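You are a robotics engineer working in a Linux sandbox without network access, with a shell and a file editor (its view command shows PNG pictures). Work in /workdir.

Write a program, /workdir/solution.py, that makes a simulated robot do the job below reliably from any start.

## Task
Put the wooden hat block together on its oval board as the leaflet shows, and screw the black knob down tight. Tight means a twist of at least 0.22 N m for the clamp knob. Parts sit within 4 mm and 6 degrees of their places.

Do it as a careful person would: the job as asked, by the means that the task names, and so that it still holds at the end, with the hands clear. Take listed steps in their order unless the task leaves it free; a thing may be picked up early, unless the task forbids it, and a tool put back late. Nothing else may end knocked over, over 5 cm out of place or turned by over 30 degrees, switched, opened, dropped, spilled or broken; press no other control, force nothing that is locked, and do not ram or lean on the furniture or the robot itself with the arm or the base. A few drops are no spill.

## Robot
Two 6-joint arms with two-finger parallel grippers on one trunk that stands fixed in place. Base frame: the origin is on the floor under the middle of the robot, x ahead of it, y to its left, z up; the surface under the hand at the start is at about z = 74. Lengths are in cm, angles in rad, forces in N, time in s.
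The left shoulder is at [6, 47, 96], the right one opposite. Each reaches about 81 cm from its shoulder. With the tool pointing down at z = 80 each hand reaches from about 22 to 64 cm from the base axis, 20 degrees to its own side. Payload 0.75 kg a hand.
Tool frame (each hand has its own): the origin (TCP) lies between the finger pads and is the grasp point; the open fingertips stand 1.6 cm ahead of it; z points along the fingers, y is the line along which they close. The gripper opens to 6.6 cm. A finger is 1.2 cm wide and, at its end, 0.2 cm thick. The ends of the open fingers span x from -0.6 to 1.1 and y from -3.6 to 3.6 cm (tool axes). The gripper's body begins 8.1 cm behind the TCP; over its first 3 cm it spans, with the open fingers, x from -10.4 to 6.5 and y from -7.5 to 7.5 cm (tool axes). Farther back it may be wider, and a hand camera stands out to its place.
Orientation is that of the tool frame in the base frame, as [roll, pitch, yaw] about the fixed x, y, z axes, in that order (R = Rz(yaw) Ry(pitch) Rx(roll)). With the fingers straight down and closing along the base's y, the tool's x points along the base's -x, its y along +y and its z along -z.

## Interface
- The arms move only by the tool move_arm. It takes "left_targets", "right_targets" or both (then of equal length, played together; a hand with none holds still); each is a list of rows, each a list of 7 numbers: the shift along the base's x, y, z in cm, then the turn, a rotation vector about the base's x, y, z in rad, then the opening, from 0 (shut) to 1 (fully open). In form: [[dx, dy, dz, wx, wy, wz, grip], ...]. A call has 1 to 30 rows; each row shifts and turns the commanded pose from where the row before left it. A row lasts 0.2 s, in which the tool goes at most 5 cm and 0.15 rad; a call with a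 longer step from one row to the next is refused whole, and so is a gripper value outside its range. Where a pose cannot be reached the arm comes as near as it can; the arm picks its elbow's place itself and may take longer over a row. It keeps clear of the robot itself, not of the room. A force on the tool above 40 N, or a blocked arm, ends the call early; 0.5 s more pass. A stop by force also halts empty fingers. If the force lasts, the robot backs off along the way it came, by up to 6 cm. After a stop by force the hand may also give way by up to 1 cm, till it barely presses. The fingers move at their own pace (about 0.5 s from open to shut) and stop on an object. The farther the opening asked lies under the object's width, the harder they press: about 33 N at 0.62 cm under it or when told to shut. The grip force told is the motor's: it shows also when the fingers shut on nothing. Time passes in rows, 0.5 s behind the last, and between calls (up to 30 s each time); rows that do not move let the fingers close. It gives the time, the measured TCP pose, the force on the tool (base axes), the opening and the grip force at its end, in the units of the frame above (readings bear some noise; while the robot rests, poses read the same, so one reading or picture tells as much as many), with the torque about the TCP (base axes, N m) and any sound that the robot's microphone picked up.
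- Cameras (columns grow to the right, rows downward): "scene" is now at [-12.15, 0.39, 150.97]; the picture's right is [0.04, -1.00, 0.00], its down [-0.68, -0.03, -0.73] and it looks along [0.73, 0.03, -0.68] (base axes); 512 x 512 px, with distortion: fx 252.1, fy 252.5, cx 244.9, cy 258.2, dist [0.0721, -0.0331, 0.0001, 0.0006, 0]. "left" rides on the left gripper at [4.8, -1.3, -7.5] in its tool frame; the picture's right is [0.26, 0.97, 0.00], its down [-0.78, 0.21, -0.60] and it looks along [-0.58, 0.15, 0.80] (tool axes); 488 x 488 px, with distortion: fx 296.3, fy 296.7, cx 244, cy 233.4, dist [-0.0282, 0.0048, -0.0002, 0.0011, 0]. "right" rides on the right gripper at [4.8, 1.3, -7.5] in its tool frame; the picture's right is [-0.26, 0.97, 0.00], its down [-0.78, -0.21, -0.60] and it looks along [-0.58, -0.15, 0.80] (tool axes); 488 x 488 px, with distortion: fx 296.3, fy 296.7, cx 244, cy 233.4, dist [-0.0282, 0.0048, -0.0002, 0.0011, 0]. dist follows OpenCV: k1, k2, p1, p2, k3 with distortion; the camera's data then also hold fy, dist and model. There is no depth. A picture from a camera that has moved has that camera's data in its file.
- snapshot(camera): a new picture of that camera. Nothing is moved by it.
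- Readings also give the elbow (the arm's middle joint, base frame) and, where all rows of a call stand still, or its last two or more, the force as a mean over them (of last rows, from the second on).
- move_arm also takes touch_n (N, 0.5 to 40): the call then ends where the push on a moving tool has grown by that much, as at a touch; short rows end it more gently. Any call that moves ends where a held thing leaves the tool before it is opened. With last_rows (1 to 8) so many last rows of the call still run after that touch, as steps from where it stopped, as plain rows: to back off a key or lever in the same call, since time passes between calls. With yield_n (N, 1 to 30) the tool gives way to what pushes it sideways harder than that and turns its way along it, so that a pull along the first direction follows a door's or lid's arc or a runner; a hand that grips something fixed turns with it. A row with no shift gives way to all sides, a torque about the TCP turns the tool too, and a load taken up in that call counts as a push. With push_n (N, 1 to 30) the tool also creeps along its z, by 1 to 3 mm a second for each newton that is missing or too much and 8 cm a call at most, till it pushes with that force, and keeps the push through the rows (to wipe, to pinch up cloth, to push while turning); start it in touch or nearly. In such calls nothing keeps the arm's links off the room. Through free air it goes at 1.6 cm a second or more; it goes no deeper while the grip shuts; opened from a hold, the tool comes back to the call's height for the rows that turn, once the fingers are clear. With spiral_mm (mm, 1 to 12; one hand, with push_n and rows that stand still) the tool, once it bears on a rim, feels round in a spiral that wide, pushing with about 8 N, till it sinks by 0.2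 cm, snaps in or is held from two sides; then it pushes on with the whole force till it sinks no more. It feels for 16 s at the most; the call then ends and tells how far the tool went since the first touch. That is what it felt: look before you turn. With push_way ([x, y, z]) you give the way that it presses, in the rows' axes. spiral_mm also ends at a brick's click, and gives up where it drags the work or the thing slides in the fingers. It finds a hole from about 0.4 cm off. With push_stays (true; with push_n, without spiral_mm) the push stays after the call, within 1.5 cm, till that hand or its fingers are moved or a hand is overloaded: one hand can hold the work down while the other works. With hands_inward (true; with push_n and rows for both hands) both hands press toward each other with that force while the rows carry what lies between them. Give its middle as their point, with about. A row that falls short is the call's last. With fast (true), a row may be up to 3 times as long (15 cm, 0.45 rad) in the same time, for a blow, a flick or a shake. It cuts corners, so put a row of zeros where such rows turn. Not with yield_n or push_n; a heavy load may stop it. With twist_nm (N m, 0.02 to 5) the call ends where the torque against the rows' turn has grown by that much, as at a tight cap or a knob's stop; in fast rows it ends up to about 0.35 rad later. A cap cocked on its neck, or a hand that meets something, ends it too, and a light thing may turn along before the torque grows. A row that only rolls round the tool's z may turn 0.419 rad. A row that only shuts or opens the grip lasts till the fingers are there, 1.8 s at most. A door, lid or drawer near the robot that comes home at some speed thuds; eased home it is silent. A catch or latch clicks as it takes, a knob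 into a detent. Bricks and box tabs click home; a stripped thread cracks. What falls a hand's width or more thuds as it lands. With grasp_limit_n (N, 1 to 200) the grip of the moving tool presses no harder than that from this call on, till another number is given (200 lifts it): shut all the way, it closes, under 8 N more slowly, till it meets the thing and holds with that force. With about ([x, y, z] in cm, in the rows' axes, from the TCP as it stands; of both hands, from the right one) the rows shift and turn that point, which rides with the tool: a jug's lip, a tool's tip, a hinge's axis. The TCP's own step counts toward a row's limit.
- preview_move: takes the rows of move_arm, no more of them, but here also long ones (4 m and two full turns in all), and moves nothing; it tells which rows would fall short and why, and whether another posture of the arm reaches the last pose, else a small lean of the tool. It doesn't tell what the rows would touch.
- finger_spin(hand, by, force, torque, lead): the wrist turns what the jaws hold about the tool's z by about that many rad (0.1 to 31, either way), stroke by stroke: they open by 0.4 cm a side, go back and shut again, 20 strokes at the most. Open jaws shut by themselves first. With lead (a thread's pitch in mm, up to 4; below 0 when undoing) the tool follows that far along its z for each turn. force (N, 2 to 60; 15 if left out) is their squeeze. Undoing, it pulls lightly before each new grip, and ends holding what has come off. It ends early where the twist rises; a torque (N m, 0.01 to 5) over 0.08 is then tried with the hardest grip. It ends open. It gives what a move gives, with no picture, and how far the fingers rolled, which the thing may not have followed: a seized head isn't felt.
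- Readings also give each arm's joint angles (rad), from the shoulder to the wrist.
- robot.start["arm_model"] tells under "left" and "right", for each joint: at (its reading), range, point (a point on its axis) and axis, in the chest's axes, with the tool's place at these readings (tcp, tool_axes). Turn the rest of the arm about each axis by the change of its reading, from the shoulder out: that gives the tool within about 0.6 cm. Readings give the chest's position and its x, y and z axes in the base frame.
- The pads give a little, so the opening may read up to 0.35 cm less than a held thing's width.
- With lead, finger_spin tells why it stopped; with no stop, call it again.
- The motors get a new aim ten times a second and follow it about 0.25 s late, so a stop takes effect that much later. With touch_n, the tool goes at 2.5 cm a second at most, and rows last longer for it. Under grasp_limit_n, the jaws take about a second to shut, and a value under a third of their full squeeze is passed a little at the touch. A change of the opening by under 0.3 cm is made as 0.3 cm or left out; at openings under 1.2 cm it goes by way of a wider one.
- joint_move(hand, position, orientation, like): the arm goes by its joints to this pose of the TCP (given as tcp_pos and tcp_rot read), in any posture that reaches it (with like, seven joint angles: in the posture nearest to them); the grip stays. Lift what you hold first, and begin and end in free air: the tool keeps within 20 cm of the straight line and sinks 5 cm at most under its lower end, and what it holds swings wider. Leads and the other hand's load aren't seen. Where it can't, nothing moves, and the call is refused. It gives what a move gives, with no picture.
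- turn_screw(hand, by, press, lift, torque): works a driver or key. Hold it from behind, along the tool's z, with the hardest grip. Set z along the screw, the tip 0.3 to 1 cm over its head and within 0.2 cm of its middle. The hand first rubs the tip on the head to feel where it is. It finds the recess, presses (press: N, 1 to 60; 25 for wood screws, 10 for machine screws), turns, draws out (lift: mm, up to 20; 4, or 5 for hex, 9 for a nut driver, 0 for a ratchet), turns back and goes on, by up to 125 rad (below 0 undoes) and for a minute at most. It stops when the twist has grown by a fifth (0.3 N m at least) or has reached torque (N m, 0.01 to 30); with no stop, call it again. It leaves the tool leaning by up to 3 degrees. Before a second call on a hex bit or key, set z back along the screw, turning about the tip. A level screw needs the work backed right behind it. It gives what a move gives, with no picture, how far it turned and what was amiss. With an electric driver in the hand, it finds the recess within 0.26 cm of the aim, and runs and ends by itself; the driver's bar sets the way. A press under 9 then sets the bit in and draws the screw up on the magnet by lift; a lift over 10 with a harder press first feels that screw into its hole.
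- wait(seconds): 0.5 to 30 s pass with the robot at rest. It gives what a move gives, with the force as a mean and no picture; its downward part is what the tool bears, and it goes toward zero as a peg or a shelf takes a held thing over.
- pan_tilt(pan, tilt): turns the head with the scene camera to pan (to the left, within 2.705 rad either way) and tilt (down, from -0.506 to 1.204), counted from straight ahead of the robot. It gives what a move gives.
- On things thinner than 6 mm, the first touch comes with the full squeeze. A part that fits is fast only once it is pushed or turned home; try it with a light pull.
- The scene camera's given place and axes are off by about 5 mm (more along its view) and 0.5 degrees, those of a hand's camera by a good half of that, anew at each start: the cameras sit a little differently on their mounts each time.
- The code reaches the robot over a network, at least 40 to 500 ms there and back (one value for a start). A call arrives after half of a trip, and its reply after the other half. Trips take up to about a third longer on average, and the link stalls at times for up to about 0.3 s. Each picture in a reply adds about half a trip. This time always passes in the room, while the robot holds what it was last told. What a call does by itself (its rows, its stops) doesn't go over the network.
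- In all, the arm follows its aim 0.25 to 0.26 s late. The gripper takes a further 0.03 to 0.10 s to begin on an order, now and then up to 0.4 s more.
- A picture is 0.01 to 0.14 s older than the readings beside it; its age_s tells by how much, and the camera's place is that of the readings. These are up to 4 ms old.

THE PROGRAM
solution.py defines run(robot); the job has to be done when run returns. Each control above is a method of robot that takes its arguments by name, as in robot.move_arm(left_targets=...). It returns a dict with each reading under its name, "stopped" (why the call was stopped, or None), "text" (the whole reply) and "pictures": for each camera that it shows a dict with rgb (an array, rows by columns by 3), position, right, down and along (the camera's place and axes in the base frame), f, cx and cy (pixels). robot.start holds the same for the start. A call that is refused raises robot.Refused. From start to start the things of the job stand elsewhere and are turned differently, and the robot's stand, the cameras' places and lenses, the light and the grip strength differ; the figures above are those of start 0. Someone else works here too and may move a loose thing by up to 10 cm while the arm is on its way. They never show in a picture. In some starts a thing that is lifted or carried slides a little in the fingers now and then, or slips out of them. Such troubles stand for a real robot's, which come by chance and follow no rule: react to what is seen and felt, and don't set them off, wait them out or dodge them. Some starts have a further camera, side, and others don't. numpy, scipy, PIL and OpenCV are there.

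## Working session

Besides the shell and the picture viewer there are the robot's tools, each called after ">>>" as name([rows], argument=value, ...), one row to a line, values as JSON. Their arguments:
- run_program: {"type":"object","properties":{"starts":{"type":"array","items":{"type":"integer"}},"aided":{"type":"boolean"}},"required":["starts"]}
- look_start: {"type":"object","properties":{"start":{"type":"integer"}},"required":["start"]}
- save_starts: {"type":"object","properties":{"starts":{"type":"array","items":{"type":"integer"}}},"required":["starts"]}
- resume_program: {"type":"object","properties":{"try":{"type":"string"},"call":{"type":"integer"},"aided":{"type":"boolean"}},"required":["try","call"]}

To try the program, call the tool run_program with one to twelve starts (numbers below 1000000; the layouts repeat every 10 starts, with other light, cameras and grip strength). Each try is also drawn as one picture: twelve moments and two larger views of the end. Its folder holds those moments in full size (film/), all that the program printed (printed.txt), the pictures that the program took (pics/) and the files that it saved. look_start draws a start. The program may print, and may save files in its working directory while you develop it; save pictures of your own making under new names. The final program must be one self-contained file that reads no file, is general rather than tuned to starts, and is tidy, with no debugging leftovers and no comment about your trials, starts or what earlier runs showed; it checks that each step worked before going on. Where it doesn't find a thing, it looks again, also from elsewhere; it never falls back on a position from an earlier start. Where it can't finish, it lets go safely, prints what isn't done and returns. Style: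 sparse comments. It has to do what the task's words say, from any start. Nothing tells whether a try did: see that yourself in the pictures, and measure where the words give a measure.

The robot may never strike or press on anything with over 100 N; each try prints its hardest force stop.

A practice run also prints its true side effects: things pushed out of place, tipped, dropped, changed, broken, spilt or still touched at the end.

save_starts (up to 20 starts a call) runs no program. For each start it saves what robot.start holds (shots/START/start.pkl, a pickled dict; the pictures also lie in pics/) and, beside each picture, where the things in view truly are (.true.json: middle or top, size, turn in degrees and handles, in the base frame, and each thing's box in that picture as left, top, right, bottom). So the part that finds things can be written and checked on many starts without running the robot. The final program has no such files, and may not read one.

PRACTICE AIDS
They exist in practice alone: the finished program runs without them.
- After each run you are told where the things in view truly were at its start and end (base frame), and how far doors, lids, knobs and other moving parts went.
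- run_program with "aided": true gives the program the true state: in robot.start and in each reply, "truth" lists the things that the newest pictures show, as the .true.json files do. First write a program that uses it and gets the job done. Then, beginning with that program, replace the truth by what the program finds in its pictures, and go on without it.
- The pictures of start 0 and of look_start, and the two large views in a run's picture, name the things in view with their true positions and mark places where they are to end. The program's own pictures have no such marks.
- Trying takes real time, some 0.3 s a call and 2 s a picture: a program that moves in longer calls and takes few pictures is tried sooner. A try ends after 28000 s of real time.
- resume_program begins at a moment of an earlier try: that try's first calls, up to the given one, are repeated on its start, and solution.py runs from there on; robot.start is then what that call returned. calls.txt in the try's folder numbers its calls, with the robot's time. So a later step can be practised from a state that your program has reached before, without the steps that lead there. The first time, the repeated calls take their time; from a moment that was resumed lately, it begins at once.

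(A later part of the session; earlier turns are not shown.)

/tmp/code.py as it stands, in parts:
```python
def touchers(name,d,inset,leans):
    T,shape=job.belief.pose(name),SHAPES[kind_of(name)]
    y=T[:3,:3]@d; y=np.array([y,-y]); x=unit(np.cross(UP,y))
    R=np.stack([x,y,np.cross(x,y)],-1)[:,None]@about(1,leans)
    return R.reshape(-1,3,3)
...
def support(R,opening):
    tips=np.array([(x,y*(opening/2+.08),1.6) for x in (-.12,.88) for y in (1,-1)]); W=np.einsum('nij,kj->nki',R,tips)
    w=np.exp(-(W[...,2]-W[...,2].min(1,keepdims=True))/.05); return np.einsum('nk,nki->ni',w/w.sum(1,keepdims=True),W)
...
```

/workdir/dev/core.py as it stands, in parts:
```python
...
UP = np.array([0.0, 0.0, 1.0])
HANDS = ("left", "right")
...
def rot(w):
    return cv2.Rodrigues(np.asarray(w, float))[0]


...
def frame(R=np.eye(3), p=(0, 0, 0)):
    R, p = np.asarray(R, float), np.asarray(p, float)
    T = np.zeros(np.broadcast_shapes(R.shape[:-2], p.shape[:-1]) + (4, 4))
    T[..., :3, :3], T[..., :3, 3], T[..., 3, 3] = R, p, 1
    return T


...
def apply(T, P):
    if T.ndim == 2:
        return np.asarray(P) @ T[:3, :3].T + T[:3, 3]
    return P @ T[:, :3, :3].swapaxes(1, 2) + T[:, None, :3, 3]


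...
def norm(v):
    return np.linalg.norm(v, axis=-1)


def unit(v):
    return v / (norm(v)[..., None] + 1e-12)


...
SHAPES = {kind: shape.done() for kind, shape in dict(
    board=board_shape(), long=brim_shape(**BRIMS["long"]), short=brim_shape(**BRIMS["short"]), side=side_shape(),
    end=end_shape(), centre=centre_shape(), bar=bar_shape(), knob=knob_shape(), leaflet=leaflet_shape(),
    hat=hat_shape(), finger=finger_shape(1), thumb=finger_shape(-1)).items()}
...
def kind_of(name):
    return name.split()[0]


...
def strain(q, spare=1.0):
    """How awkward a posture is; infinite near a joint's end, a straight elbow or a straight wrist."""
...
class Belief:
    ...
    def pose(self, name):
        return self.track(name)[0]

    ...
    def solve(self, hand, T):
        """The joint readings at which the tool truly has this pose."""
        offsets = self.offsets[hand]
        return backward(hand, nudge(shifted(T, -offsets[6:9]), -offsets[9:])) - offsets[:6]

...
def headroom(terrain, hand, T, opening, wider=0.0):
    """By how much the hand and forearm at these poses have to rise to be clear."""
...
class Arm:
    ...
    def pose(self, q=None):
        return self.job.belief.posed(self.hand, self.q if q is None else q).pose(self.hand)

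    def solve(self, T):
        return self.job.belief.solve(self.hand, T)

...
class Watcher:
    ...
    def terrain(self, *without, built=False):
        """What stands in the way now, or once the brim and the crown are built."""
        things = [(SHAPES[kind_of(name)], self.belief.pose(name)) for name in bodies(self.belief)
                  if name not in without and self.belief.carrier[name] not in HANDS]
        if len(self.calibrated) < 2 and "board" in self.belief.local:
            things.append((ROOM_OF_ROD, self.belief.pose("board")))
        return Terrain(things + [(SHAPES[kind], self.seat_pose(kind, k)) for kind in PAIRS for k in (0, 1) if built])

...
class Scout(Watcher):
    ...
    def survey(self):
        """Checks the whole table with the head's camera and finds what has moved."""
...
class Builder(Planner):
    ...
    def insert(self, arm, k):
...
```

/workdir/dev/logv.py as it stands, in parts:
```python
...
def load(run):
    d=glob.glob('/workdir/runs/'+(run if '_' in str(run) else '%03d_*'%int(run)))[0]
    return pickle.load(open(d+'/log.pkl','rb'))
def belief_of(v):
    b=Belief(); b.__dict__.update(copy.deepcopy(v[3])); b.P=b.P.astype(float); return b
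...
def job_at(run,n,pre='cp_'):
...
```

```bash
cd /workdir/dev; cat src/3_motion.py
```

```text
# ---------------------------------------------------------------- room to move

class Terrain:
    """Height map of what stands on the table, grown sideways by every margin up to 7 cm."""

    CELL, CORNER, SIZE = 0.25, np.array([-5.0, -100.0]), np.array([460, 800])

    def __init__(self, things):
        top = np.full(self.SIZE, TABLE, np.float32)
        for shape, T in things:
            for planes, V, _, _ in shape.solids:
                cells = self.cells(apply(T, V))
                (i0, j0), (i1, j1) = cells.min(0), cells.max(0) + 1
                xy = np.stack(np.mgrid[i0:i1, j0:j1], -1) * self.CELL + self.CORNER
                n = planes[:, :3] @ T[:3, :3].T
                room = n @ T[:3, 3] - planes[:, 3] - xy @ n[:, :2].T
                z = (room[..., n[:, 2] > 0.2] / n[n[:, 2] > 0.2, 2]).min(-1)
                steep = (n[:, 2] > 1e-3) & (n[:, 2] <= 0.2)
                z = np.minimum(z, ((room[..., steep] + 0.05) / n[steep, 2]).min(-1, initial=np.inf))
                within = np.all(room - z[..., None] * n[:, 2] > -0.08, -1)
                top[i0:i1, j0:j1] = np.maximum(top[i0:i1, j0:j1], np.where(within, z, TABLE))
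        top[:self.cells(DECK)[0]] = DECK[2]
        for shoulder in SHOULDERS.values():
            cv2.circle(top, tuple(map(int, self.cells(shoulder)[::-1])), int(8 / self.CELL), 98.0, -1)
        grown = [top]
        for k in range(28):
            grown.append(cv2.dilate(grown[-1], cv2.getStructuringElement((cv2.MORPH_RECT, cv2.MORPH_CROSS)[k % 2], (3, 3))))
        self.grown = np.array(grown)

    def cells(self, P):
        return np.clip(np.round((P[..., :2] - self.CORNER) / self.CELL).astype(int), 0, self.SIZE - 1)

    def height(self, P, margin=0.0):
        cells = self.cells(P)
        k = np.minimum(np.round(np.divide(margin, self.CELL)).astype(int), len(self.grown) - 1)
        return self.grown[k, cells[..., 0], cells[..., 1]]

    def sunk(self, P):
        """The share of a thing's lower points that lie within something else."""
        P = P[P[:, 2] < P[:, 2].min() + 1]
        return np.mean(self.height(P) > P[:, 2] + 0.6)

    def shortfall(self, P, margins, wider=0.0):
        """By how much each set of points has to rise to keep its margins."""
        return (self.height(P, margins + wider) + margins - P[..., 2]).max(-1)

    def bear(self, shape, R, xy):
        """The poses that a shape tips into when it is laid down so turned, with its core over these spots."""
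        P, R = np.float32(shape.skin[::len(shape.skin) // 60 + 1] - shape.core), np.float32(R)
        for step in (*np.geomspace(0.25, 0.03, 9), 0):
            W = P @ R.swapaxes(1, 2)
            depth = self.height(0.93 * W[..., :2] + xy[:, None]) - W[..., 2]
            load = np.exp((depth - depth.max(1, keepdims=True)) / 0.25)
            lever = np.einsum("nm,nmk->nk", load / load.sum(1, keepdims=True), W)
            torque = np.cross(lever, UP)
            R = np.float32(Rotation.from_rotvec(step * torque / norm(torque).clip(2)[:, None]).as_matrix()) @ R
        return frame(R, np.c_[xy, depth.max(1)] - R @ shape.core)


def hand_points(opening):
    """Points of the fingers and the hand in the tool frame, each with the margin that it has to keep."""
    rings, points = np.array(FINGER)[::-1], []
    for z in np.r_[1.6:-4:-0.7, -4.6:-8.2:-1.1]:
        x0, x1, thickness = (np.interp(z, rings[:, 0], rings[:, k]) for k in (1, 2, 3))
        inner = (1.6 - z) * 0.097
        xy = grid((x0, inner), (x1, thickness), 0.9)
        xy = xy[np.isin(xy[:, 0], (x0, x1)) | np.isin(xy[:, 1], (inner, thickness))] + (0, opening / 2)
        points += [level(level(xy * (1, s), z), 0.15 + 0.06 * (1.6 - z)) for s in (1, -1)]
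    for lo, hi in (((-2.7, -7.5, -11), (3.2, 7.5, -8.1)), ((-10.4, -2.5, -14), (-4, 2.5, -8.1)),
                   ((3.5, -3, -11), (6.5, 3, -7.2))):
        points.append(level(grid(lo, hi, 2.2), 1.25))
    points.append(level([(0, 0, -14), (0, 0, -17), (0, 0, -20), (0, 0, -22)], 4.5))
    points = np.vstack(points)
    return points[:, :3], points[:, 3]


def headroom(terrain, hand, T, opening, wider=0.0):
    """By how much the hand and forearm at these poses have to rise to be clear."""
    points, margins = hand_points(opening)
    pan, pitch, elbow = backward(hand, T)[:, :3].T
    forearm = (about(2, pan) @ about(1, pitch + elbow))[:, None, :, 2]
    wrist = apply(T, -UP[None] * WRIST)
    P = np.concatenate([apply(T, points), wrist - forearm * np.array([5, 10, 15, 20])[:, None]], 1)
    return terrain.shortfall(P, np.r_[margins, [4.0] * 4], wider)


def sweeps(start, goal):
    """Ways from one tool pose to another that keep a load level: either way round, straight or bowed."""
    change, line = goal[:3, :3] @ start[:3, :3].T, goal[:3, 3] - start[:3, 3]
    yaw = np.arctan2(change[1, 0] - change[0, 1], change[0, 0] + change[1, 1])
    tilt = Rotation.from_matrix(about(2, -yaw) @ change).as_rotvec()
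    for turn in (yaw, yaw - np.copysign(2 * np.pi, yaw)):
        for bow in (0, 7, -7, 14, -14, 24, -24):
            t = np.linspace(0, 1, int(max(norm(line) + 2 * abs(bow), 15 * (abs(turn) + norm(tilt))) / 1.5) + 3)[:, None]
            R = about(2, turn * t[:, 0]) @ Rotation.from_rotvec(t * tilt).as_matrix() @ start[:3, :3]
            yield frame(R, start[:3, 3] + t * line + bow * np.sin(np.pi * t) * unit(np.cross(line, UP)))


def strides(T):
    """The length of each step along poses, with turns counted at 22 cm a rad."""
    turn = Rotation.from_matrix(T[1:, :3, :3] @ T[:-1, :3, :3].swapaxes(1, 2)).magnitude()
    return np.maximum(norm(np.diff(T[:, :3, 3], axis=0)), 22 * turn) + 1e-6


class Arm:
    """Drives one arm. Its aim is in joint readings; the command leads the aim by friction and a learnt lag."""

    FRICTION = np.array([0.003, 0.013, 0.004, 0.003, 0.004, 0.003])
    SAG = np.array([0, -0.015, -0.012, 0, 0.004, 0])
    BACK_OFF = np.array([0.022, 0.07, 0.042, 0.04, 0.049, 0.042])
    APPROACH = np.array([0.5, 1, 1, 0.78, 0.58, 0.42, 0.3, 0.21, 0.14, 0.08, 0.035, 0, 0])[:, None]

    def __init__(self, job, hand):
        self.job, self.hand, self.load, self.span, self.in_step, self.halted = job, hand, None, 0, False, False
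        self.opening, self.lag, self.sense = OPEN, self.SAG, np.zeros(6)
        self.command = frame(DOWN, np.add(job.robot.start[hand + "_tcp_pos"], 0.3 * UP))
        self.aim = backward(hand, self.command)

    @property
    def q(self):
        return self.job.belief.joints[self.hand]

    @property
    def width(self):
        return self.job.reply[self.hand + "_grip_width"]

    @property
    def holds(self):
        return self.width > self.span - 1.0

    def pose(self, q=None):
        return self.job.belief.posed(self.hand, self.q if q is None else q).pose(self.hand)

    def solve(self, T):
        return self.job.belief.solve(self.hand, T)

    def learn(self, share):
        self.lag = np.clip(self.lag + share * (self.aim - self.q), -0.06, 0.06)

    def play(self, path, halting=False, **options):
        """Runs through joint readings, a row each. Gives the reason if the robot stopped early."""
        calls, effort = [[]], 0
        for q in path:
            # Hoisting a load far out reads as a large force, unless it is done in short calls.
            hoisting = self.load and q[1] > 0.7 and q[1] - self.aim[1] < -0.004 and kind_of(self.load) in HEAVY
            self.sense = np.clip(self.sense + (q - self.aim) / 0.003, -1, 1)
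            goal = forward(self.hand, q + self.lag + self.FRICTION * self.sense)[0]
            step = gap(goal, self.command)
            n = int(np.ceil(max(norm(step[:3]) / (0.8 if self.halted else 4.8), norm(step[3:]) / 0.145, 1)))
            for _ in range(n):
                effort += 1 if halting or hoisting else 0
                if len(calls[-1]) == 30 or effort > 2:
                    calls, effort = calls + [[]], min(effort, 1)
                calls[-1].append([*map(float, step / n), float(np.clip(self.opening / OPEN, 0, 1))])
            self.command, self.aim, self.halted = goal, q, False
        for rows in calls:
            reply = self.job.call("move_arm", **{self.hand + "_targets": rows}, **options)
            stop = reply["stopped"] or ("a row fell short" if "short by" in reply["text"] else None)
            if stop:
                self.resync()
            if self.load and not self.holds:
                raise Trouble(f"the {title(self.load)} left the fingers")
            if stop:
                return stop

    def resync(self):
        """After a stop the robot's command is its measured pose."""
        self.aim, self.sense, self.command = self.q, np.zeros(6), forward(self.hand, self.q)[0]
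        self.in_step, self.halted = False, True

    def restate(self):
        """Sets the robot's command exactly to the one reckoned here."""
        with contextlib.suppress(self.job.robot.Refused):
            self.job.call("joint_move", hand=self.hand, position=self.command[:3, 3].tolist(),
                          orientation=Rotation.from_matrix(self.command[:3, :3]).as_euler("xyz").tolist(),
                          like=self.job.reply[self.hand + "_joint angles"])
        self.in_step = True

    def paced(self, T, speed):
        """Joint readings along poses at so many cm a row, easing in and out, and slower at full stretch."""
        q = self.solve(T)
        along = np.r_[0, np.cumsum(strides(T) * (1 + speed * ramp(q[1:, 2] - CRANK, 0.6, 0.4)))]
        rows = int(np.ceil(along[-1] / speed)) + 1
        weights = np.minimum(np.minimum(np.arange(rows) + 1, rows - np.arange(rows)), 2)
        at = np.cumsum(weights) / weights.sum() * along[-1]
        return list(np.stack([np.interp(at, along, joint) for joint in q.T], 1))

    def line(self, start, goal):
        step = gap(goal, start)
        return np.array([nudge(start, step * t) for t in np.linspace(0, 1, 12)])

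    def glide(self, goals, speed=1.0, **options):
        """Goes straight to a pose, or through several."""
        poses, path = [self.pose(self.aim), *np.reshape(goals, (-1, 4, 4))], []
        if not np.isfinite(strain(self.solve(np.array(poses[1:])), 0)).all():
            raise Trouble(f"the {self.hand} arm does not reach")
        for start, goal in zip(poses, poses[1:]):
            path += self.paced(self.line(start, goal), speed) + [self.solve(goal)]
        return self.play(path, **options)

    def wrist(self, T):
        return T[..., :3, 3] - T[..., :3, 2] * WRIST - SHOULDERS[self.hand] - self.job.belief.offsets[self.hand][6:9]

    def drawn_in(self, T, reach=57.8):
        """Poses shifted toward the shoulder till the wrist is within this reach."""
        wrist = self.wrist(T)
        excess = (norm(wrist[..., :2]) - np.sqrt(np.maximum(reach ** 2 - wrist[..., 2] ** 2, 1))).clip(0)
        return shifted(T, -unit(wrist * (1, 1, 0)) * excess[..., None])

    def rise(self, height, speed=1.5):
        """Goes up by this much, and makes up for the weight of a load."""
        self.aim = self.q
        goal = self.drawn_in(shifted(self.pose(), height * UP), max(59.3, norm(self.wrist(self.pose()))))
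        for _ in range(4):
            if not self.glide(goal, speed):
                if goal[2, 3] - self.pose()[2, 3] < 0.7:
                    break
                self.learn(0.8)

    def need(self, terrain, poses):
        """By how much each pose on a way has to rise for the hand and its load to pass."""
        need = headroom(terrain, self.hand, poses, max(self.width, self.opening), 1.25) + 1.3
        if self.load:
            skin = apply(poses @ self.job.belief.local[self.load], SHAPES[kind_of(self.load)].skin)
            need = np.maximum(need, terrain.shortfall(skin, np.zeros(skin.shape[1]), 1.75) + 2.0)
        return need

    def way_to(self, goal):
        """The lowest clear way to a pose, apart from its first and last climb; a load climbs only where it must."""
        job, start, best = self.job, self.pose(self.aim), (np.inf, None)
        terrain = job.terrain(self.load)
        by_joints = np.array([self.pose(q) for q in np.linspace(self.aim, self.solve(goal), 40)])
        for poses in [*sweeps(start, goal), by_joints]:
            if self.load:
                poses[:, 2, 3] = min(start[2, 3], goal[2, 3])
            poses = self.drawn_in(poses)
            along = np.r_[0, np.cumsum(strides(poses))]
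            for _ in range(3):
                lift = (self.need(terrain, poses) - 1.2 * (np.abs(along[:, None] - along) - 2).clip(0)).max(1).clip(0)
                lifted = shifted(poses, lift[:, None] * UP)
                poses = self.drawn_in(lifted)
                if np.abs(poses - lifted).max() < 0.3:
                    break
            q = self.solve(poses)
            if np.isfinite(strain(q, 0)[1:]).all() and np.abs(np.diff(q, axis=0)).max() < 0.45:
                cost = strides(np.array([start, *poses, goal])).sum()
                if self.load:
                    carried = poses @ job.belief.local[self.load]
                    risk = (0.15 * (carried[:, 2, 3] - TABLE) + 20 * (1 - carried[:, 2, 2])
                            + 3 * ~job.on_table(carried[:, :2, 3], 3))
                    cost += risk[1:] @ strides(poses)
                if cost < best[0]:
                    best = cost, poses
        if best[1] is None:
            raise Trouble(f"the {self.hand} arm has no clear way")
        return best[1]

    def travel(self, goal):
        for pace in (1, 0.7, 0.5, 0.4):
            start, poses, path = self.pose(self.aim), self.way_to(goal), []
            if norm(poses[0, :3, 3] - start[:3, 3]) > 0.2:
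                path += self.paced(self.line(start, poses[0]), 2.0 * pace)
            path += self.paced(poses, (3.6 if not self.load else 1.8 if kind_of(self.load) in HEAVY else 2.6) * pace)
            if norm(poses[-1, :3, 3] - goal[:3, 3]) > 0.2:
                path += [path[-1]] + self.paced(self.line(poses[-1], goal), 1.8 * pace)
            if not self.play(path + [self.solve(goal)], halting=pace < 1):
                return
        raise Trouble(f"the {self.hand} arm is held up on its way")

    def settle(self, goal, tolerance, tries=3):
        """Comes to a pose from just above, so that every joint's friction acts as in the descent to follow."""
        q = self.solve(goal)
        if not np.isfinite(strain(q, 0)):
            raise Trouble(f"the {self.hand} arm does not reach")
        way = np.where(self.solve(shifted(goal, -UP)) - q > -0.002, 1, -1)
        way[1] = 1
        for _ in range(tries):
            if self.play(q - way * self.BACK_OFF * self.APPROACH):
                continue
            miss = gap(goal, self.pose())
            if norm(miss[:2]) + 6 * abs(miss[5]) < tolerance and abs(miss[2]) < 0.3 and norm(miss[3:5]) < 0.02:
                break
            self.learn(0.8)

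    def grip(self, opening, **options):
        self.opening = opening
        self.play([self.aim] * 3, **options)


# ---------------------------------------------------------------- ways to hold the parts

def pinches(kind):
    """Where a part can be pinched: point, closing direction, width and cost, in its own frame."""
    across = (0, 1, 0)
    if kind in BRIMS:
        brim = BRIMS[kind]
        a, b = np.mean([brim["outer"], brim["inner"]], 0)
        return [((*(oval(a, b, brim["middle"] + t)[0] - brim["origin"]), 1.05),
                 unit(level(oval(b, a, brim["middle"] + t), 0)[0]), 4.7, 9 * t * t)
                for t in np.linspace(-0.5, 0.5, 11) * brim["spans"][0] / 0.88]
    if kind == "side":
        return [((x, 0.12 + 0.02 * x * x, 6.1), across, 5.15 - 0.045 * x * x, 0.3 * x * x) for x in (-2, -1, 0, 1, 2)]
    if kind == "end":
        return [((-0.3, 0, 7.3), across, 4.8, 1.0)] + [((-0.05, y, z), (1, 0, 0), 5.25, 0.4 * y * y + 1.5 * (z - 6.3))
                                                       for y in (0, -1.2, 1.2) for z in (6.3, 7.1)]
    if kind == "centre":
        return [((x, 0, 7.2), across, 4.8, 0.3 * x * x) for x in (-1.5, 0, 1.5)]
    if kind == "bar":
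        return [((x, 0, 1.2), across, 4.7, 0.3 * x * x) for x in (-1.5, 0, 1.5)]
    return [((0, 0, 1.05), (np.cos(t), np.sin(t), 0), 3.6, 0) for t in np.arange(6) * np.pi / 6]


def fetching_pinches(kind):
    """Pinches good only for fetching a part: askew at the end of the arm's reach, or round its middle where it lies."""
    if kind not in ("end", "centre"):
        return []
    far, lying = range(35, 66, 5), range(50, 131, 10)
    return [((x, y, z) + along * np.cross(UP, axis), about(2, skew) @ axis, width / np.cos(skew), 4 + 30 * skew ** 2, leans)
            for (x, y, top), axis, width, _ in pinches(kind)[:2 if kind == "end" else 3]
            for along, z, leans in ((-1.2, top, far), (1.2, top, far), (0, 4.2, lying))
            for skew in (-0.33, -0.17, 0, 0.17, 0.33)]


def grasps_of(kind):
    """Tool poses in a part's frame, leaning about the closing direction; widths; costs; which may seat it."""
    poses, widths, costs, square = [], [], [], []
    plain = [(*pinch, range(0, 66, 5)) for pinch in pinches(kind)]
    for n, (point, axis, width, cost, leans) in enumerate(plain + fetching_pinches(kind)):
        for y in np.multiply.outer((1, -1), axis):
            R = np.c_[np.cross(UP, y), y, -UP] @ about(1, np.radians(np.union1d(np.negative(leans), leans)))
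            unseen = np.sum((SHAPES[kind].core - point)[:2] * R[:, :2, 0], 1).clip(0)
            poses += list(frame(R, point - R @ PINCH))
            widths += [width] * len(R)
            costs += list(cost + 0.2 * unseen)
            square += [n < len(plain)] * len(R)
    return np.array(poses), np.array(widths), np.array(costs), np.array(square)


GRASPS = {kind: grasps_of(kind) for kind in SEATS}

# How far above its place a part comes free, and from how high it may be let go.
ENTRY = dict(long=1.6, short=2.2, side=2.2, end=9.2, centre=11.7, bar=3.3, knob=1.65)
LET_GO = dict(long=0, short=0, side=0, end=2.8, centre=2.8, bar=0.5, knob=0)


def rate(belief, terrain, hand, T, openings, lift, let_go=0.0):
    """The cost of each tool pose and of the way up from it; the hand may stay higher by let_go to be clear."""
    cost = np.where((T[:, 2, 2] < -0.3) & (np.abs(T[:, 2, 1]) < 0.65), strain(belief.solve(hand, T)), np.inf)
    cost = np.maximum(cost, strain(belief.solve(hand, shifted(T, lift * UP)), 0.7))
    openings, above = np.broadcast_to(np.round(np.minimum(openings, OPEN), 1), len(T)), np.zeros(len(T))
    for opening in np.unique(openings[np.isfinite(cost)]):
        k = np.isfinite(cost) & (openings == opening)
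        need = np.array([headroom(terrain, hand, T[k], opening, wider) for wider in (0, 0.25, 0.75)])
        above[k] = need[0].clip(0)
        cost[k] += np.where(need[0] > let_go, np.inf, np.array([1.5, 0.7]) @ (need[1:] > above[k] + 0.1))
    lean = np.arccos(np.clip(-T[:, 2, 2], -1, 1))
    return cost + 2 * lean ** 2 + 3 * T[:, 2, 1] ** 2 + 0.8 * (-T[:, 2, 0]).clip(0) + 0.6 * above ** 2
```

```bash
cd /workdir/dev; cat src/1_base.py; cat src/dbg.py | head -60; cat res.py; cat logv.py
```

```text
"""Puts the wooden hat block together on its oval board and screws the clamp knob tight.

Lengths are in cm, angles in rad, and poses are 4 x 4 matrices in the base frame.
"""
import collections
import contextlib
import copy
import itertools

import cv2
import numpy as np
from scipy.spatial import ConvexHull
from scipy.spatial.transform import Rotation

TABLE = 74.0
UP = np.array([0.0, 0.0, 1.0])
HANDS = ("left", "right")


class Trouble(Exception):
    """A step did not work; the job looks again and takes it up afresh."""


# ---------------------------------------------------------------- geometry

def rot(w):
    return cv2.Rodrigues(np.asarray(w, float))[0]


def about(axis, angle):
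    """Rotations about the base's x (0), y (1) or z (2), for one angle or many."""
    angle = np.asarray(angle, float)
    R = np.zeros(angle.shape + (3, 3))
    i, j = (axis + 1) % 3, (axis + 2) % 3
    R[..., axis, axis] = 1
    R[..., i, i] = R[..., j, j] = np.cos(angle)
    R[..., j, i], R[..., i, j] = np.sin(angle), -np.sin(angle)
    return R


def frame(R=np.eye(3), p=(0, 0, 0)):
    R, p = np.asarray(R, float), np.asarray(p, float)
    T = np.zeros(np.broadcast_shapes(R.shape[:-2], p.shape[:-1]) + (4, 4))
    T[..., :3, :3], T[..., :3, 3], T[..., 3, 3] = R, p, 1
    return T


def shifted(T, d):
    return frame(T[..., :3, :3], T[..., :3, 3] + d)


def inv(T):
    return frame(T[:3, :3].T, -T[:3, :3].T @ T[:3, 3])


def apply(T, P):
    if T.ndim == 2:
        return np.asarray(P) @ T[:3, :3].T + T[:3, 3]
    return P @ T[:, :3, :3].swapaxes(1, 2) + T[:, None, :3, 3]


def nudge(T, d):
    return frame(rot(d[3:]) @ T[..., :3, :3], T[..., :3, 3] + d[:3])


def gap(A, B):
    return np.r_[A[:3, 3] - B[:3, 3], Rotation.from_matrix(A[:3, :3] @ B[:3, :3].T).as_rotvec()]


def norm(v):
    return np.linalg.norm(v, axis=-1)


def unit(v):
    return v / (norm(v)[..., None] + 1e-12)


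def ramp(v, zero, one):
    return np.clip((v - zero) / (one - zero), 0, 1)


def level(xy, z):
    return np.c_[np.asarray(xy, float), np.full(len(xy), z)]


def oval(a, b, t):
    return np.c_[a * np.cos(t), b * np.sin(t)]


def circle(r, at=(0, 0), n=16):
    return oval(r, r, np.arange(n) * 2 * np.pi / n) + at


def rectangle(x, y):
    return np.array([(x, y), (-x, y), (-x, -y), (x, -y)])


def grid(lo, hi, step):
    axes = [np.linspace(a, b, int(np.ceil((b - a) / step)) + 1) for a, b in zip(lo, hi)]
    return np.stack(np.meshgrid(*axes), -1).reshape(-1, len(lo))


def disc(at, radius, step):
    xy = grid((-radius, -radius), (radius, radius), step)
    return xy[norm(xy) <= radius] + at[:2]


# ---------------------------------------------------------------- the things of the job

PLAIN, HOLE, STEEL = range(3)


class Shape:
    """Edges to match against pictures, and convex solids that hide and obstruct."""

    def __init__(self):
        self.edges, self.solids, self.outlines = [], [], {}

    def add_edges(self, A, B, n1, n2, tag):
        crease = (np.sum(n1 * n2, 1) < 0.85) | (tag == HOLE)
        self.edges.append(np.c_[A, B, n1, n2, crease, np.full(len(A), tag)])

    def solid(self, V):
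        hull = ConvexHull(V)
        planes = hull.equations[np.unique(hull.equations.round(4), axis=0, return_index=True)[1]]
        mid = (V.min(0) + V.max(0)) / 2
        self.solids.append((planes, V[hull.vertices], mid, norm(V - mid).max()))
        return hull

    def convex(self, *rings, tag=PLAIN):
        V = np.vstack(rings)
        hull = self.solid(V)
        face, corner = np.nonzero(hull.neighbors > np.arange(len(hull.neighbors))[:, None])
        A, B = (V[hull.simplices[face, (corner + k) % 3]] for k in (1, 2))
        n1, n2 = hull.equations[face, :3], hull.equations[hull.neighbors[face, corner], :3]
        keep = np.sum(n1 * n2, 1) < 1 - 1e-7
        self.add_edges(A[keep], B[keep], n1[keep], n2[keep], tag)
        return self

    def prism(self, xy, height):
        after = np.roll(xy, -1, 0)
        side = unit(np.cross(level(after - xy, 0), UP))
        up = np.tile(UP, (len(xy), 1))
        self.add_edges(level(xy, 0), level(after, 0), side, -up, PLAIN)
        self.add_edges(level(xy, height), level(after, height), side, up, PLAIN)
        self.add_edges(level(xy, 0), level(xy, height), side, np.roll(side, 1, 0), PLAIN)
        return self

    def hole(self, at, radius, z):
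        A, up = level(circle(radius, at, 24), z), np.tile(UP, (24, 1))
        self.add_edges(A, np.roll(A, -1, 0), up, up, HOLE)
        return self

    def done(self):
        E = np.vstack(self.edges)
        cuts = np.ceil(norm(E[:, 3:6] - E[:, :3]) + 1e-6).astype(int)
        step = (np.arange(cuts.sum()) - np.repeat(np.cumsum(cuts) - cuts, cuts))[:, None]
        E = np.repeat(E, cuts, 0)
        piece = (E[:, 3:6] - E[:, :3]) / np.repeat(cuts, cuts)[:, None]
        self.A, self.B = E[:, :3] + piece * step, E[:, :3] + piece * (step + 1)
        self.n1, self.n2, self.crease, self.tag = E[:, 6:9], E[:, 9:12], E[:, 12] > 0, E[:, 13].astype(int)
        cells = np.floor(self.A / 0.9)
        self.skin = self.A[np.unique(cells, axis=0, return_index=True)[1]]
        self.height = self.A[:, 2].max()
        self.core = UP * self.A[self.tag == PLAIN, 2].max() / 2
        return self


FEET, BOARD_TOP, PIN_TOP, ROD_TOP = 0.2, 1.6, 3.2, 13.3
LONG_PIN, SHORT_PIN = (5.93, 8.721), (10.684, 4.024)
BRIMS = {"long": dict(outer=(14.07, 12.645), inner=(9.411, 7.962), spans=(0.88, 0.875), middle=-np.pi / 2,
                      origin=(0, -8.8), holes=((5.92, -0.043), (-5.92, -0.043))),
         "short": dict(outer=(14.052, 12.539), inner=(9.31, 7.861), spans=(0.677, 0.673), middle=0.0,
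                       origin=(10.65, 0), holes=((0.031, 4.024), (0.031, -4.024)))}


def board_shape():
    xy = oval(15.2, 13.7, np.arange(96) * np.pi / 48)
    shape = Shape().prism(xy, BOARD_TOP)
    shape.solid(np.r_[level(xy[::2], 0), level(xy[::2], BOARD_TOP)])
    for at in np.r_[rectangle(*LONG_PIN), rectangle(*SHORT_PIN)]:
        shape.convex(level(circle(0.375, at), BOARD_TOP), level(circle(0.375, at), PIN_TOP - 0.22),
                     level(circle(0.26, at), PIN_TOP), tag=STEEL)
    return shape.convex(level(circle(0.385), BOARD_TOP), level(circle(0.375), ROD_TOP - 0.08),
                        level(circle(0.29), ROD_TOP), tag=STEEL)


def brim_shape(outer, inner, spans, middle, origin, holes):
    out, within = (oval(*axes, middle + np.linspace(-s, s, 33)) - origin for axes, s in zip((outer, inner), spans))
    shape = Shape().prism(np.r_[out, within[::-1]], 2.2)
    for i in range(0, 32, 4):
        xy = np.r_[out[i:i + 5:2], within[i:i + 5:4]]
        shape.solid(np.r_[level(xy, 0), level(xy, 2.2)])
    for at in holes:
        shape.hole(at, 0.453, 2.2)
    return shape


def side_shape():
    rings = []
    for z, inset in [(0, 0)] + [(6.594 + 2.606 * np.sin(u), 2.345 * (1 - np.cos(u)))
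                                for u in np.linspace(0, np.pi / 2, 8)]:
        a, b = np.array([9.143, 7.589]) - inset - 0.0142 * z
        t = np.arcsin(2.366 / b)
        rings.append(level(oval(a, b, np.linspace(t - np.pi, -t, 25)) + (0, 5.05), z))
    return Shape().convex(*rings)


def end_shape():
    rings = [level([(-2.684, 2.396), (-2.684, -2.396)], z) for z in (0, 8.4)]
    for z, inset in [(0, 0)] + [(6.488 + 2.712 * np.sin(u), 2.096 * (1 - np.cos(u)))
                                for u in np.linspace(0, 0.7825, 4)]:
        a, b = np.array([9.21, 7.691]) - inset - 0.0243 * z
        t = np.arcsin(2.396 / b)
        rings.append(level(oval(a, b, np.linspace(-t, t, 7)) - (6.5, 0), z))
    return Shape().convex(*rings)


def centre_shape():
    return Shape().convex(level(rectangle(3.39, 2.0), 0), level(rectangle(3.79, 2.4), 1.4),
                          level(rectangle(3.8, 2.4), 8.4)).hole((0, 0), 0.477, 8.4)


def bar_shape():
    xy = oval(1, 1, (np.arange(40) + 0.5) * np.pi / 20)
    xy = np.sign(xy) * np.sqrt(np.abs(xy))
    rings = [level(xy * (6.63 - inset, 2.358 - inset), z) for z, inset in ((0, 0.05), (1.33, 0), (1.81, 0.13))]
    return Shape().convex(*rings, level(xy * (3.0, 1.06), 2.0)).hole((0, 0), 0.478, 2.0)


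def knob_shape():
    shape = Shape().convex(level(circle(1.81, n=24), 0.76), level(circle(1.81, n=24), 1.87),
                           level(circle(1.69, n=24), 2.0)).hole((0, 0), 0.426, 2.0)
    return shape.convex(level(circle(0.8), 0), level(circle(0.8), 0.76), tag=STEEL)


def leaflet_shape():
    return Shape().convex(level(rectangle(21, 9.65), 0), level(rectangle(21, 0.1) + (0, 4.5), 26.5))


def hat_shape():
    shape = Shape().convex(level(circle(14), 0), level(circle(14), 2))
    return shape.convex(level(circle(9.5), 2), level(circle(8.5), 9), level(circle(6), 11.5))


def finger_ring(sign, z, x0, x1, thickness):
    return [(x, sign * y, z) for x in (x0, x1) for y in ((1.6 - z) * 0.097, thickness)]


FINGER = ((1.6, -0.12, 0.88, 0.16), (-3.5, -1.94, 1.9, 2.38), (-4.6, -2.4, 3.0, 2.8), (-5.8, -2.7, 3.2, 3.0),
          (-8.1, -2.2, 2.4, 3.0))
PINCH = np.array([0.38, 0.0, 1.5])


def finger_shape(sign):
    shape = Shape().convex(*(finger_ring(sign, *ring) for ring in FINGER[:2]))
    shape.solid(np.vstack([finger_ring(sign, *ring) for ring in FINGER[1:]]))
    return shape


SHAPES = {kind: shape.done() for kind, shape in dict(
    board=board_shape(), long=brim_shape(**BRIMS["long"]), short=brim_shape(**BRIMS["short"]), side=side_shape(),
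    end=end_shape(), centre=centre_shape(), bar=bar_shape(), knob=knob_shape(), leaflet=leaflet_shape(),
    hat=hat_shape(), finger=finger_shape(1), thumb=finger_shape(-1)).items()}

# The leaflet's order, with each kind's place on the board; a pair's second place is half a turn on.
SEATS = dict(long=(0, -8.678, BOARD_TOP), short=(10.653, 0, BOARD_TOP), side=(0, -5.15, BOARD_TOP),
             end=(6.53, 0, BOARD_TOP), centre=(0, 0, BOARD_TOP), bar=(0, 0, 10.0), knob=(0, 0, 12.0))
PAIRS = ("long", "short", "side", "end")
HEAVY = ("side", "end", "centre")
PARTS = [f"{kind} {i}" for kind in SEATS for i in range(1, 3 if kind in PAIRS else 2)]
TITLES = dict(long="long brim piece", short="short brim piece", side="crown side piece", end="crown end piece",
              centre="centre block", bar="crease bar", knob="clamp knob")


def kind_of(name):
    return name.split()[0]


def title(name):
    return TITLES[kind_of(name)]


def seats_of(kind):
    count = 12 if kind == "knob" else 2
    return frame(about(2, np.arange(count) * 2 * np.pi / count)) @ frame(p=SEATS[kind])


# ---------------------------------------------------------------- the arm's kinematics

SHOULDERS = {"left": np.array([6.0, 47.0, 96.0]), "right": np.array([6.0, -47.0, 96.0])}
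DECK = np.array([21.5, 0.0, 81.5])  # the front edge of the robot's deck, with the room that it keeps from it
UPPER_ARM, FOREARM, WRIST = np.array([5.955, 0.0, 30.0]), 30.0, 19.975
CRANK = np.arctan2(UPPER_ARM[0], UPPER_ARM[2])
DOWN, OPEN = about(1, np.pi), 6.6
PARKED = {hand: frame(about(2, 0.2 * side) @ DOWN, (27, 56 * side, 108)) for hand, side in zip(HANDS, (1, -1))}


def forward(hand, q):
    """The tool's pose at these joint angles, and its motion per joint."""
    point, R, axes, points = SHOULDERS[hand], np.eye(3), [], []
    links = (UP * 0, UPPER_ARM, UP * FOREARM, UP * 0, UP * 0, UP * WRIST)
    for angle, axis, link in zip(q, (2, 1, 1, 2, 1, 2), links):
        axes.append(R[:, axis])
        points.append(point)
        R = R @ about(axis, angle)
        point = point + R @ link
    return frame(R, point), np.c_[np.cross(axes, point - np.array(points)), axes].T


def backward(hand, T):
    """Joint angles for one tool pose or many; out of reach the elbow comes out straight."""
    w = T[..., :3, 3] - T[..., :3, 2] * WRIST - SHOULDERS[hand]
    upper = norm(UPPER_ARM)
    bend = np.arccos(np.clip((np.sum(w * w, -1) - upper ** 2 - FOREARM ** 2) / (2 * upper * FOREARM), -1, 1))
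    pan = np.arctan2(w[..., 1], w[..., 0])
    pitch = np.arctan2(norm(w[..., :2]), w[..., 2]) - np.arctan2(FOREARM * np.sin(bend), upper + FOREARM * np.cos(bend))
    M = (about(2, pan) @ about(1, pitch + bend)).swapaxes(-1, -2) @ T[..., :3, :3]
    return np.stack([pan, pitch - CRANK, bend + CRANK, np.arctan2(M[..., 1, 2], M[..., 0, 2]),
                     np.arccos(np.clip(M[..., 2, 2], -1, 1)), np.arctan2(M[..., 2, 1], -M[..., 2, 0])], -1)


def strain(q, spare=1.0):
    """How awkward a posture is; infinite near a joint's end, a straight elbow or a straight wrist."""
    _, pitch, elbow, twist, wrist, roll = np.moveaxis(q, -1, 0)
    bend = elbow - CRANK
    fit = ((bend > 0.16 + 0.18 * spare) & (bend < 2.65) & (pitch < 1.2 - 0.04 * spare) & (pitch > -1.3)
           & (np.abs(twist) < 2.2 - 0.4 * spare) & (wrist > 0.2 + 0.15 * spare) & (wrist < 2.17 - 0.1 * spare)
           & (np.abs(roll) < 3.03 - 0.15 * spare))
    cost = ramp(bend, 0.7, 0.3) ** 2 + ramp(wrist, 0.7, 0.3) ** 2 + 0.3 * ramp(np.abs(roll), 2.3, 2.9)
    return np.where(fit, cost + 0.2 * twist ** 2, np.inf)
import pickle as _pk, os as _os, time as _tm, traceback as _tb, functools as _ft, sys as _sys
np.set_printoptions(precision=3, suppress=True, linewidth=200)
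_NAMES={'block board':'board','long brim piece':'long','short brim piece':'short','crown side piece':'side','crown end piece':'end','centre block':'centre','dark crease bar':'bar','clamp knob':'knob'}
_S=dict(n=0,log=[],job=None,truth=None,t0=_tm.time(),t=0)
def _slim(r):
    r=dict(r)
    if r.get('pictures'): r['pictures']={c:{**p,'rgb':cv2.imencode('.jpg',np.asarray(p['rgb'],np.uint8),[1,98,cv2.IMWRITE_JPEG_SAMPLING_FACTOR,cv2.IMWRITE_JPEG_SAMPLING_FACTOR_444])[1]} for c,p in r['pictures'].items()}
    return r
class _Rec:
    def __init__(s,r): s._r=r; s.start=r.start; s.Refused=r.Refused; _S['log'].append(('start',{},dict(r.start)))
    def __getattr__(s,n):
        if n.startswith('_'): raise AttributeError(n)
        def f(**k):
            _S['n']+=1
            try: r=getattr(s._r,n)(**k)
            except s.Refused as e:
                _S['log'].append((n,k,str(e))); _p('REFUSED',n,e); raise
            _S['log'].append((n,k,_slim(r))); _S['t']=r.get('time_s',_S['t'])
            if r.get('truth'): _S['truth']=r['truth']
            extra=[l[:200] for l in r['text'].split('\n') if l.strip() and not l.startswith(('left_','right_','chest','head','time')) and 'joints allow' not in l and n!='snapshot']
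            extra=[l for l in extra if not l.startswith(('stops so far','stopped in'))]
            if r.get('stopped') or extra: _p('NOTE',n,(r.get('stopped') or '')[:100],extra[:4])
            return r
        return f
_LOG=open('log.txt','w') if __name__!='core' else None
def _p(*a): print('%4d %6.1f'%(_S['n'],_S['t']),*a,file=_LOG,flush=True)
def _P(*a): _p(*a); print(_S['n'],*a)
def _f(m): return '(%.2f %.2f %.2f | %.1f %.1f %.1f)'%(*m[:3],*np.degrees(m[3:]))
def _xy(T): return '(%.1f %.1f %.1f %.0f)'%(*T[:3,3],np.degrees(np.arctan2(T[1,0],T[0,0])))
def _wrap(cls,name,after=None,before=None):
    if not hasattr(cls,name): return
    old=getattr(cls,name)
    def new(s,*a,**k):
        if before: before(s,*a,**k)
        r=old(s,*a,**k)
        if after: after(s,r,*a,**k)
        return r
    setattr(cls,name,new)
def _keep(job,shot,tag):
    _S.setdefault('views',[]).append((_S['n'],tag,shot.camera,copy.copy(job.belief).__dict__|dict(P=job.belief.P.astype(np.float32),slot=dict(job.belief.slot),local=dict(job.belief.local),carrier=dict(job.belief.carrier),joints=dict(job.belief.joints),offsets={h:v.copy() for h,v in job.belief.offsets.items()}),dict(job.gains)))
_fit=fit
def fit(belief,shot,names,widest=10.0):
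    r=_fit(belief,shot,names,widest); _S['shares']=r[1]; return r
def _sh(): return ' '.join('%s:%.2f/%d'%(n.replace(' ',''),*v) for n,v in _S.get('shares',{}).items())
_wrap(Job,'observe',lambda s,r,shot,names,*a:(_keep(s,shot,'observe'),_p('  observe',shot.camera[:5],_sh(),'AMISS %s'%r[1] if r[1] else '')))
_wrap(Job,'look',lambda s,r,c:_S.update(shot=r))
_wrap(Job,'inspect',lambda s,r,shot,name:(_keep(s,shot,'inspect'),_p('  inspect',name,_xy(s.belief.pose(name)))))
def _survey(s,r,*a):
    _keep(s,_S['shot'],'survey'); _p('survey',' '.join(n.replace(' ','')+_xy(s.belief.pose(n)) for n in bodies(s.belief) if n not in s.seated and s.belief.carrier[n] is None),'LOST %s'%s.lost() if s.lost() else '')
_wrap(Job,'survey',_survey)
_wrap(Job,'calibrate',lambda s,r,h:_p('calibrated',h,s.belief.offsets[h][:9],'sd',np.sqrt(np.diag(s.belief.P))[s.belief.slot[h]][:9],'mount',_f(gap(s.belief.local[h+' camera'],s.mounts[h]))))
def _appr(s,r,name,k,aside):
    r=r[0]; G=GRASPS[kind_of(name)][0][r[2]]
    _p('PICK',name,k,'aside' if aside else '','%.2f'%r[0],r[1],'at',apply(G,PINCH).round(1),'lean %.0f'%np.degrees(np.arcsin(G[2,0])),_xy(s.belief.pose(name)),'' if r[3] is None else 'stop '+_xy(r[3]))
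_wrap(Job,'approach',_appr)
def _tmiss(s,name,k):
    tr=_S['truth'] or []; P=lambda t:frame(about(2,np.radians(t['yaw'])),[*t['centre'][:2],t['foot_top_z'][0]])
    b=[t for t in tr if t['name']=='block board']; ps=[t for t in tr if _NAMES.get(t['name'])==kind_of(name)]
    if not b or not ps: return 'T?'
    B=frame(P(b[0])[:3,:3],[*b[0]['centre'][:2],74.2])
"""res.py CODE RUN:CALL [RUN:CALL ...]"""
import sys,base64,subprocess,zlib,pickle
code=sys.argv[1]; blobs=[]
for a in sys.argv[2:]:
    run,n=a.split(':'); raw=open(f'/workdir/runs/{run}/cp_{n}.pkl','rb').read(); r=pickle.loads(raw)['reply']
    blobs.append((r['left_tcp_pos']+r['right_tcp_pos']+[r['time_s']],int(n),base64.b64encode(zlib.compress(raw)).decode()))
body=''.join('    '+l+'\n' for l in code.split('\n'))
open('/tmp/xr.py','w').write(f"import base64 as _b64, zlib as _zl\n_BLOBS={blobs!r}\ndef _main(robot):\n    r=robot.start; _,n,blob=min(_BLOBS,key=lambda b:norm(np.subtract(b[0],[*r['left_tcp_pos'],*r['right_tcp_pos'],r['time_s']])))\n    job=_restore(robot,_zl.decompress(_b64.b64decode(blob)),n)\n{body}")
subprocess.run(['python','/workdir/dev/build.py','dbg','/tmp/xr.py']); print(len(open('/workdir/solution.py').read()))
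import sys; sys.path.insert(0,'/workdir/dev')
from dtools import *
def load(run):
    d=glob.glob('/workdir/runs/'+(run if '_' in str(run) else '%03d_*'%int(run)))[0]
    return pickle.load(open(d+'/log.pkl','rb'))
def belief_of(v):
    b=Belief(); b.__dict__.update(copy.deepcopy(v[3])); b.P=b.P.astype(float); return b
def unpack(p): return p if np.ndim(p['rgb'])==3 else {**p,'rgb':cv2.imdecode(p['rgb'],1)}
def shot_of(L,v,base=0):
    cam=v[2].split()[0]
    for i in range(min(v[0]-base,len(L['log'])-1),-1,-1):
        r=L['log'][i][2]
        if isinstance(r,dict) and cam in (r.get('pictures') or {}): return Shot(unpack(r['pictures'][cam]),cam,dict(v[4]))
def tile(ims,cols,path):
    h=max(i.shape[0] for i in ims); w=max(i.shape[1] for i in ims)
    out=np.zeros((h*((len(ims)+cols-1)//cols),w*cols,3),np.uint8)
    for k,i in enumerate(ims): out[k//cols*h:k//cols*h+i.shape[0],k%cols*w:k%cols*w+i.shape[1]]=i
    cv2.imwrite(path,out[...,::-1])
if __name__=='__main__':
    L=load(sys.argv[1]); want=[int(a) for a in sys.argv[2].split(',')]; scale=float(sys.argv[3]) if len(sys.argv)>3 else 1.3
    base=L.get('base',0); ims=[]
    for n in want:
        vs=[v for v in L['views'] if v[0]<=n]; v=vs[-1]
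        im=overlay(belief_of(v),shot_of(L,v,base),scale=scale); cv2.putText(im,'%d %s'%(v[0],v[1]),(5,20),0,.6,(255,255,0),2); ims.append(im)
    tile(ims,min(len(ims),3 if len(ims)>4 else 2),'/tmp/v.png')
def job_at(run,n,pre='cp_'):
    d='/workdir/runs/'+run; cps=sorted(int(f.split(pre)[1][:-4]) for f in glob.glob(d+'/'+pre+'*.pkl')); c=max(x for x in cps if x<=n)
    job=Job.__new__(Job); job.__dict__.update(unshot(pickle.load(open(f'{d}/{pre}{c}.pkl','rb'))))
    b=Belief(); b.__dict__.update(job.belief); job.belief=b
    for s in (job.scene,job.scene_before,*getattr(job,'args',())[:1]): s is None or s.__dict__.setdefault('gain',job.gains.get(s.camera.split()[0],np.ones(3)))
    for h,dd in list(job.arms.items()):
        a=Arm.__new__(Arm); a.__dict__.update(dd); a.job=job; job.arms[h]=a
    return job

def unshot(v):
    if type(v) is dict and '__shot__' in v:
        s=Shot.__new__(Shot); s.__dict__.update(v['__shot__']); s.image=s.image.astype(np.float32) if s.image.ndim==3 else cv2.imdecode(s.image,1).astype(np.float32)/np.float32(.8); return s
    if type(v) is dict: return {k:unshot(x) for k,x in v.items()}
    if type(v) in (list,tuple): return type(v)(unshot(x) for x in v)
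    return v
```

```bash
cd /workdir/dev; ls ../runs/042_start22 | head -20; cat > /tmp/t6.py <<'E'
import sys; sys.path.insert(0,'/workdir/dev')
from logv import *
import logv
L=load('042_start22')
job=job_at('036_start22',141)
src=open('/tmp/code.py').read().split('job.survey()\nname=')[0]
_p=print;_P=print
exec(src)
for n,name in ((191,'side 2'),(224,'centre 1')):
    v=[v for v in L['views'] if v[0]<=n+2][-1]; job.belief=belief_of(v); print(v[:3],name in job.belief.local)
    T,shape=job.belief.pose(name),SHAPES[kind_of(name)]; print(T)
    e=UP; inset=.5; press=1.0; opening=3.5
    D=np.array([(1,0,0),(-1,0,0),(0,1,0),(0,-1,0)],float); d=D[np.argmax(D@T[2,:3])]
    foot=shape.core+e*((shape.A-shape.core)@e).min(); top,pivot=foot+d*(shape.A@d).max()+inset*e,foot+d*(shape.A@d).min()
    axis=np.cross(e,d); angle=np.arctan2(T[2,:3]@d,T[2,:3]@e)-.25
    r=(top-pivot); r=r*(1-press/norm(r))
    P=apply(T,np.array([pivot+rot(axis*t)@r for t in np.linspace(0,angle,12)]))
    u=unit(T[:3,:3]@e*(1,1,0)); print(P,u)
    R=touchers(name,axis,inset,np.radians(np.arange(-45,46,5))); R=R[R[:,:,2]@u>.55]; print(len(R))
    P=np.r_[P,[P[-1]-3*u+.5*UP]]
    paths=frame(R[:,None],P[None]-support(R,opening)[:,None]); t=job.terrain(name)
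    for h in HANDS:
        for p in paths: print(h,p[0,:3,0].round(2),strain(job.belief.solve(h,p[::4])).round(1),headroom(t,h,p[::4],opening).round(1))
E
python /tmp/t6.py
```

```text
calls.txt
film
film.png
log.pkl
log.txt
pics
printed.txt
solution.py
sp_174.pkl
sp_193.pkl
sp_197.pkl
sp_201.pkl
sp_205.pkl
sp_226.pkl
sp_230.pkl
sp_234.pkl
sp_238.pkl
(193, 'spot', 'right camera') True
[[  0.943   0.011  -0.333  43.053]
 [  0.333   0.005   0.943 -25.943]
 [  0.012  -1.      0.001  76.752]
 [  0.      0.      0.      1.   ]]
[[ 42.902 -25.568  78.296]
 [ 43.071 -26.048  78.313]
 [ 43.241 -26.527  78.27 ]
 [ 43.408 -26.997  78.166]
 [ 43.57  -27.451  78.003]
 [ 43.726 -27.884  77.784]
 [ 43.872 -28.288  77.511]
 [ 44.007 -28.659  77.189]
 [ 44.128 -28.99   76.822]
 [ 44.235 -29.278  76.415]
 [ 44.325 -29.517  75.974]
 [ 44.397 -29.704  75.506]] [-0.333  0.943  0.   ]
6
left [-0.28  0.77  0.57] [inf inf inf inf] [1.7 3.6 4.8 5.6]
left [-0.26  0.72  0.64] [inf inf inf inf] [3.  4.8 6.  6.8]
left [-0.24  0.66  0.71] [inf inf inf inf] [4.4 6.1 7.3 8.1]
left [ 0.24 -0.66 -0.71] [inf inf inf inf] [-4.1  0.7  3.3  5.4]
left [ 0.26 -0.72 -0.64] [inf inf inf inf] [-4.1 -0.4  2.3  4.5]
left [ 0.28 -0.77 -0.57] [inf inf inf inf] [-4.1 -1.4  1.3  3.7]
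right [-0.28  0.77  0.57] [0.1 0.1 0.1 0.1] [1.7 3.6 4.8 5.6]
right [-0.26  0.72  0.64] [0.1 0.1 0.1 0.1] [3.  4.8 6.  6.8]
right [-0.24  0.66  0.71] [0.1 0.1 0.1 0.1] [4.4 6.1 7.3 8.1]
right [ 0.24 -0.66 -0.71] [0.2 0.2 0.2 0.2] [-4.1  0.7  3.3  5.4]
right [ 0.26 -0.72 -0.64] [0.1 0.1 0.2 0.2] [-4.1 -0.4  2.3  4.5]
right [ 0.28 -0.77 -0.57] [0.1 0.1 0.1 0.1] [-4.1 -1.4  1.3  3.7]
(226, 'spot', 'right camera') True
[[  0.17   -0.007   0.985  37.276]
 [  0.985   0.003  -0.17  -43.744]
 [ -0.001   1.      0.007  76.443]
 [  0.      0.      0.      1.   ]]
[[ 37.657 -43.808  77.851]
 [ 37.207 -43.73   77.868]
 [ 36.759 -43.652  77.83 ]
 [ 36.318 -43.576  77.738]
 [ 35.891 -43.503  77.594]
 [ 35.484 -43.433  77.399]
 [ 35.103 -43.367  77.157]
 [ 34.753 -43.307  76.87 ]
 [ 34.439 -43.253  76.543]
 [ 34.165 -43.207  76.18 ]
 [ 33.937 -43.168  75.786]
 [ 33.756 -43.137  75.368]] [ 0.985 -0.17   0.   ]
6
left [ 0.81 -0.14  0.57] [inf inf inf inf] [ 1.2  3.1  4.2 18.1]
left [ 0.76 -0.13  0.64] [inf inf inf inf] [ 2.6  4.3  5.4 19.5]
left [ 0.7  -0.12  0.71] [inf inf inf inf] [ 3.9  5.6  6.6 21. ]
left [-0.7   0.12 -0.71] [inf inf inf inf] [-3.7 -3.2  2.6 10.7]
left [-0.76  0.13 -0.64] [inf inf inf inf] [-3.7 -3.4  0.2  8. ]
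left [-0.81  0.14 -0.57] [inf inf inf inf] [-3.7 -3.4 -0.9  2.9]
right [ 0.81 -0.14  0.57] [inf inf inf inf] [ 1.2  3.1  4.2 18.1]
right [ 0.76 -0.13  0.64] [inf inf inf inf] [ 2.6  4.3  5.4 19.5]
right [ 0.7  -0.12  0.71] [inf inf inf inf] [ 3.9  5.6  6.6 21. ]
right [-0.7   0.12 -0.71] [inf inf inf inf] [-3.7 -3.2  2.6 10.7]
right [-0.76  0.13 -0.64] [inf inf inf inf] [-3.7 -3.4  0.2  8. ]
right [-0.81  0.14 -0.57] [inf inf inf inf] [-3.7 -3.4 -0.9  2.9]
```

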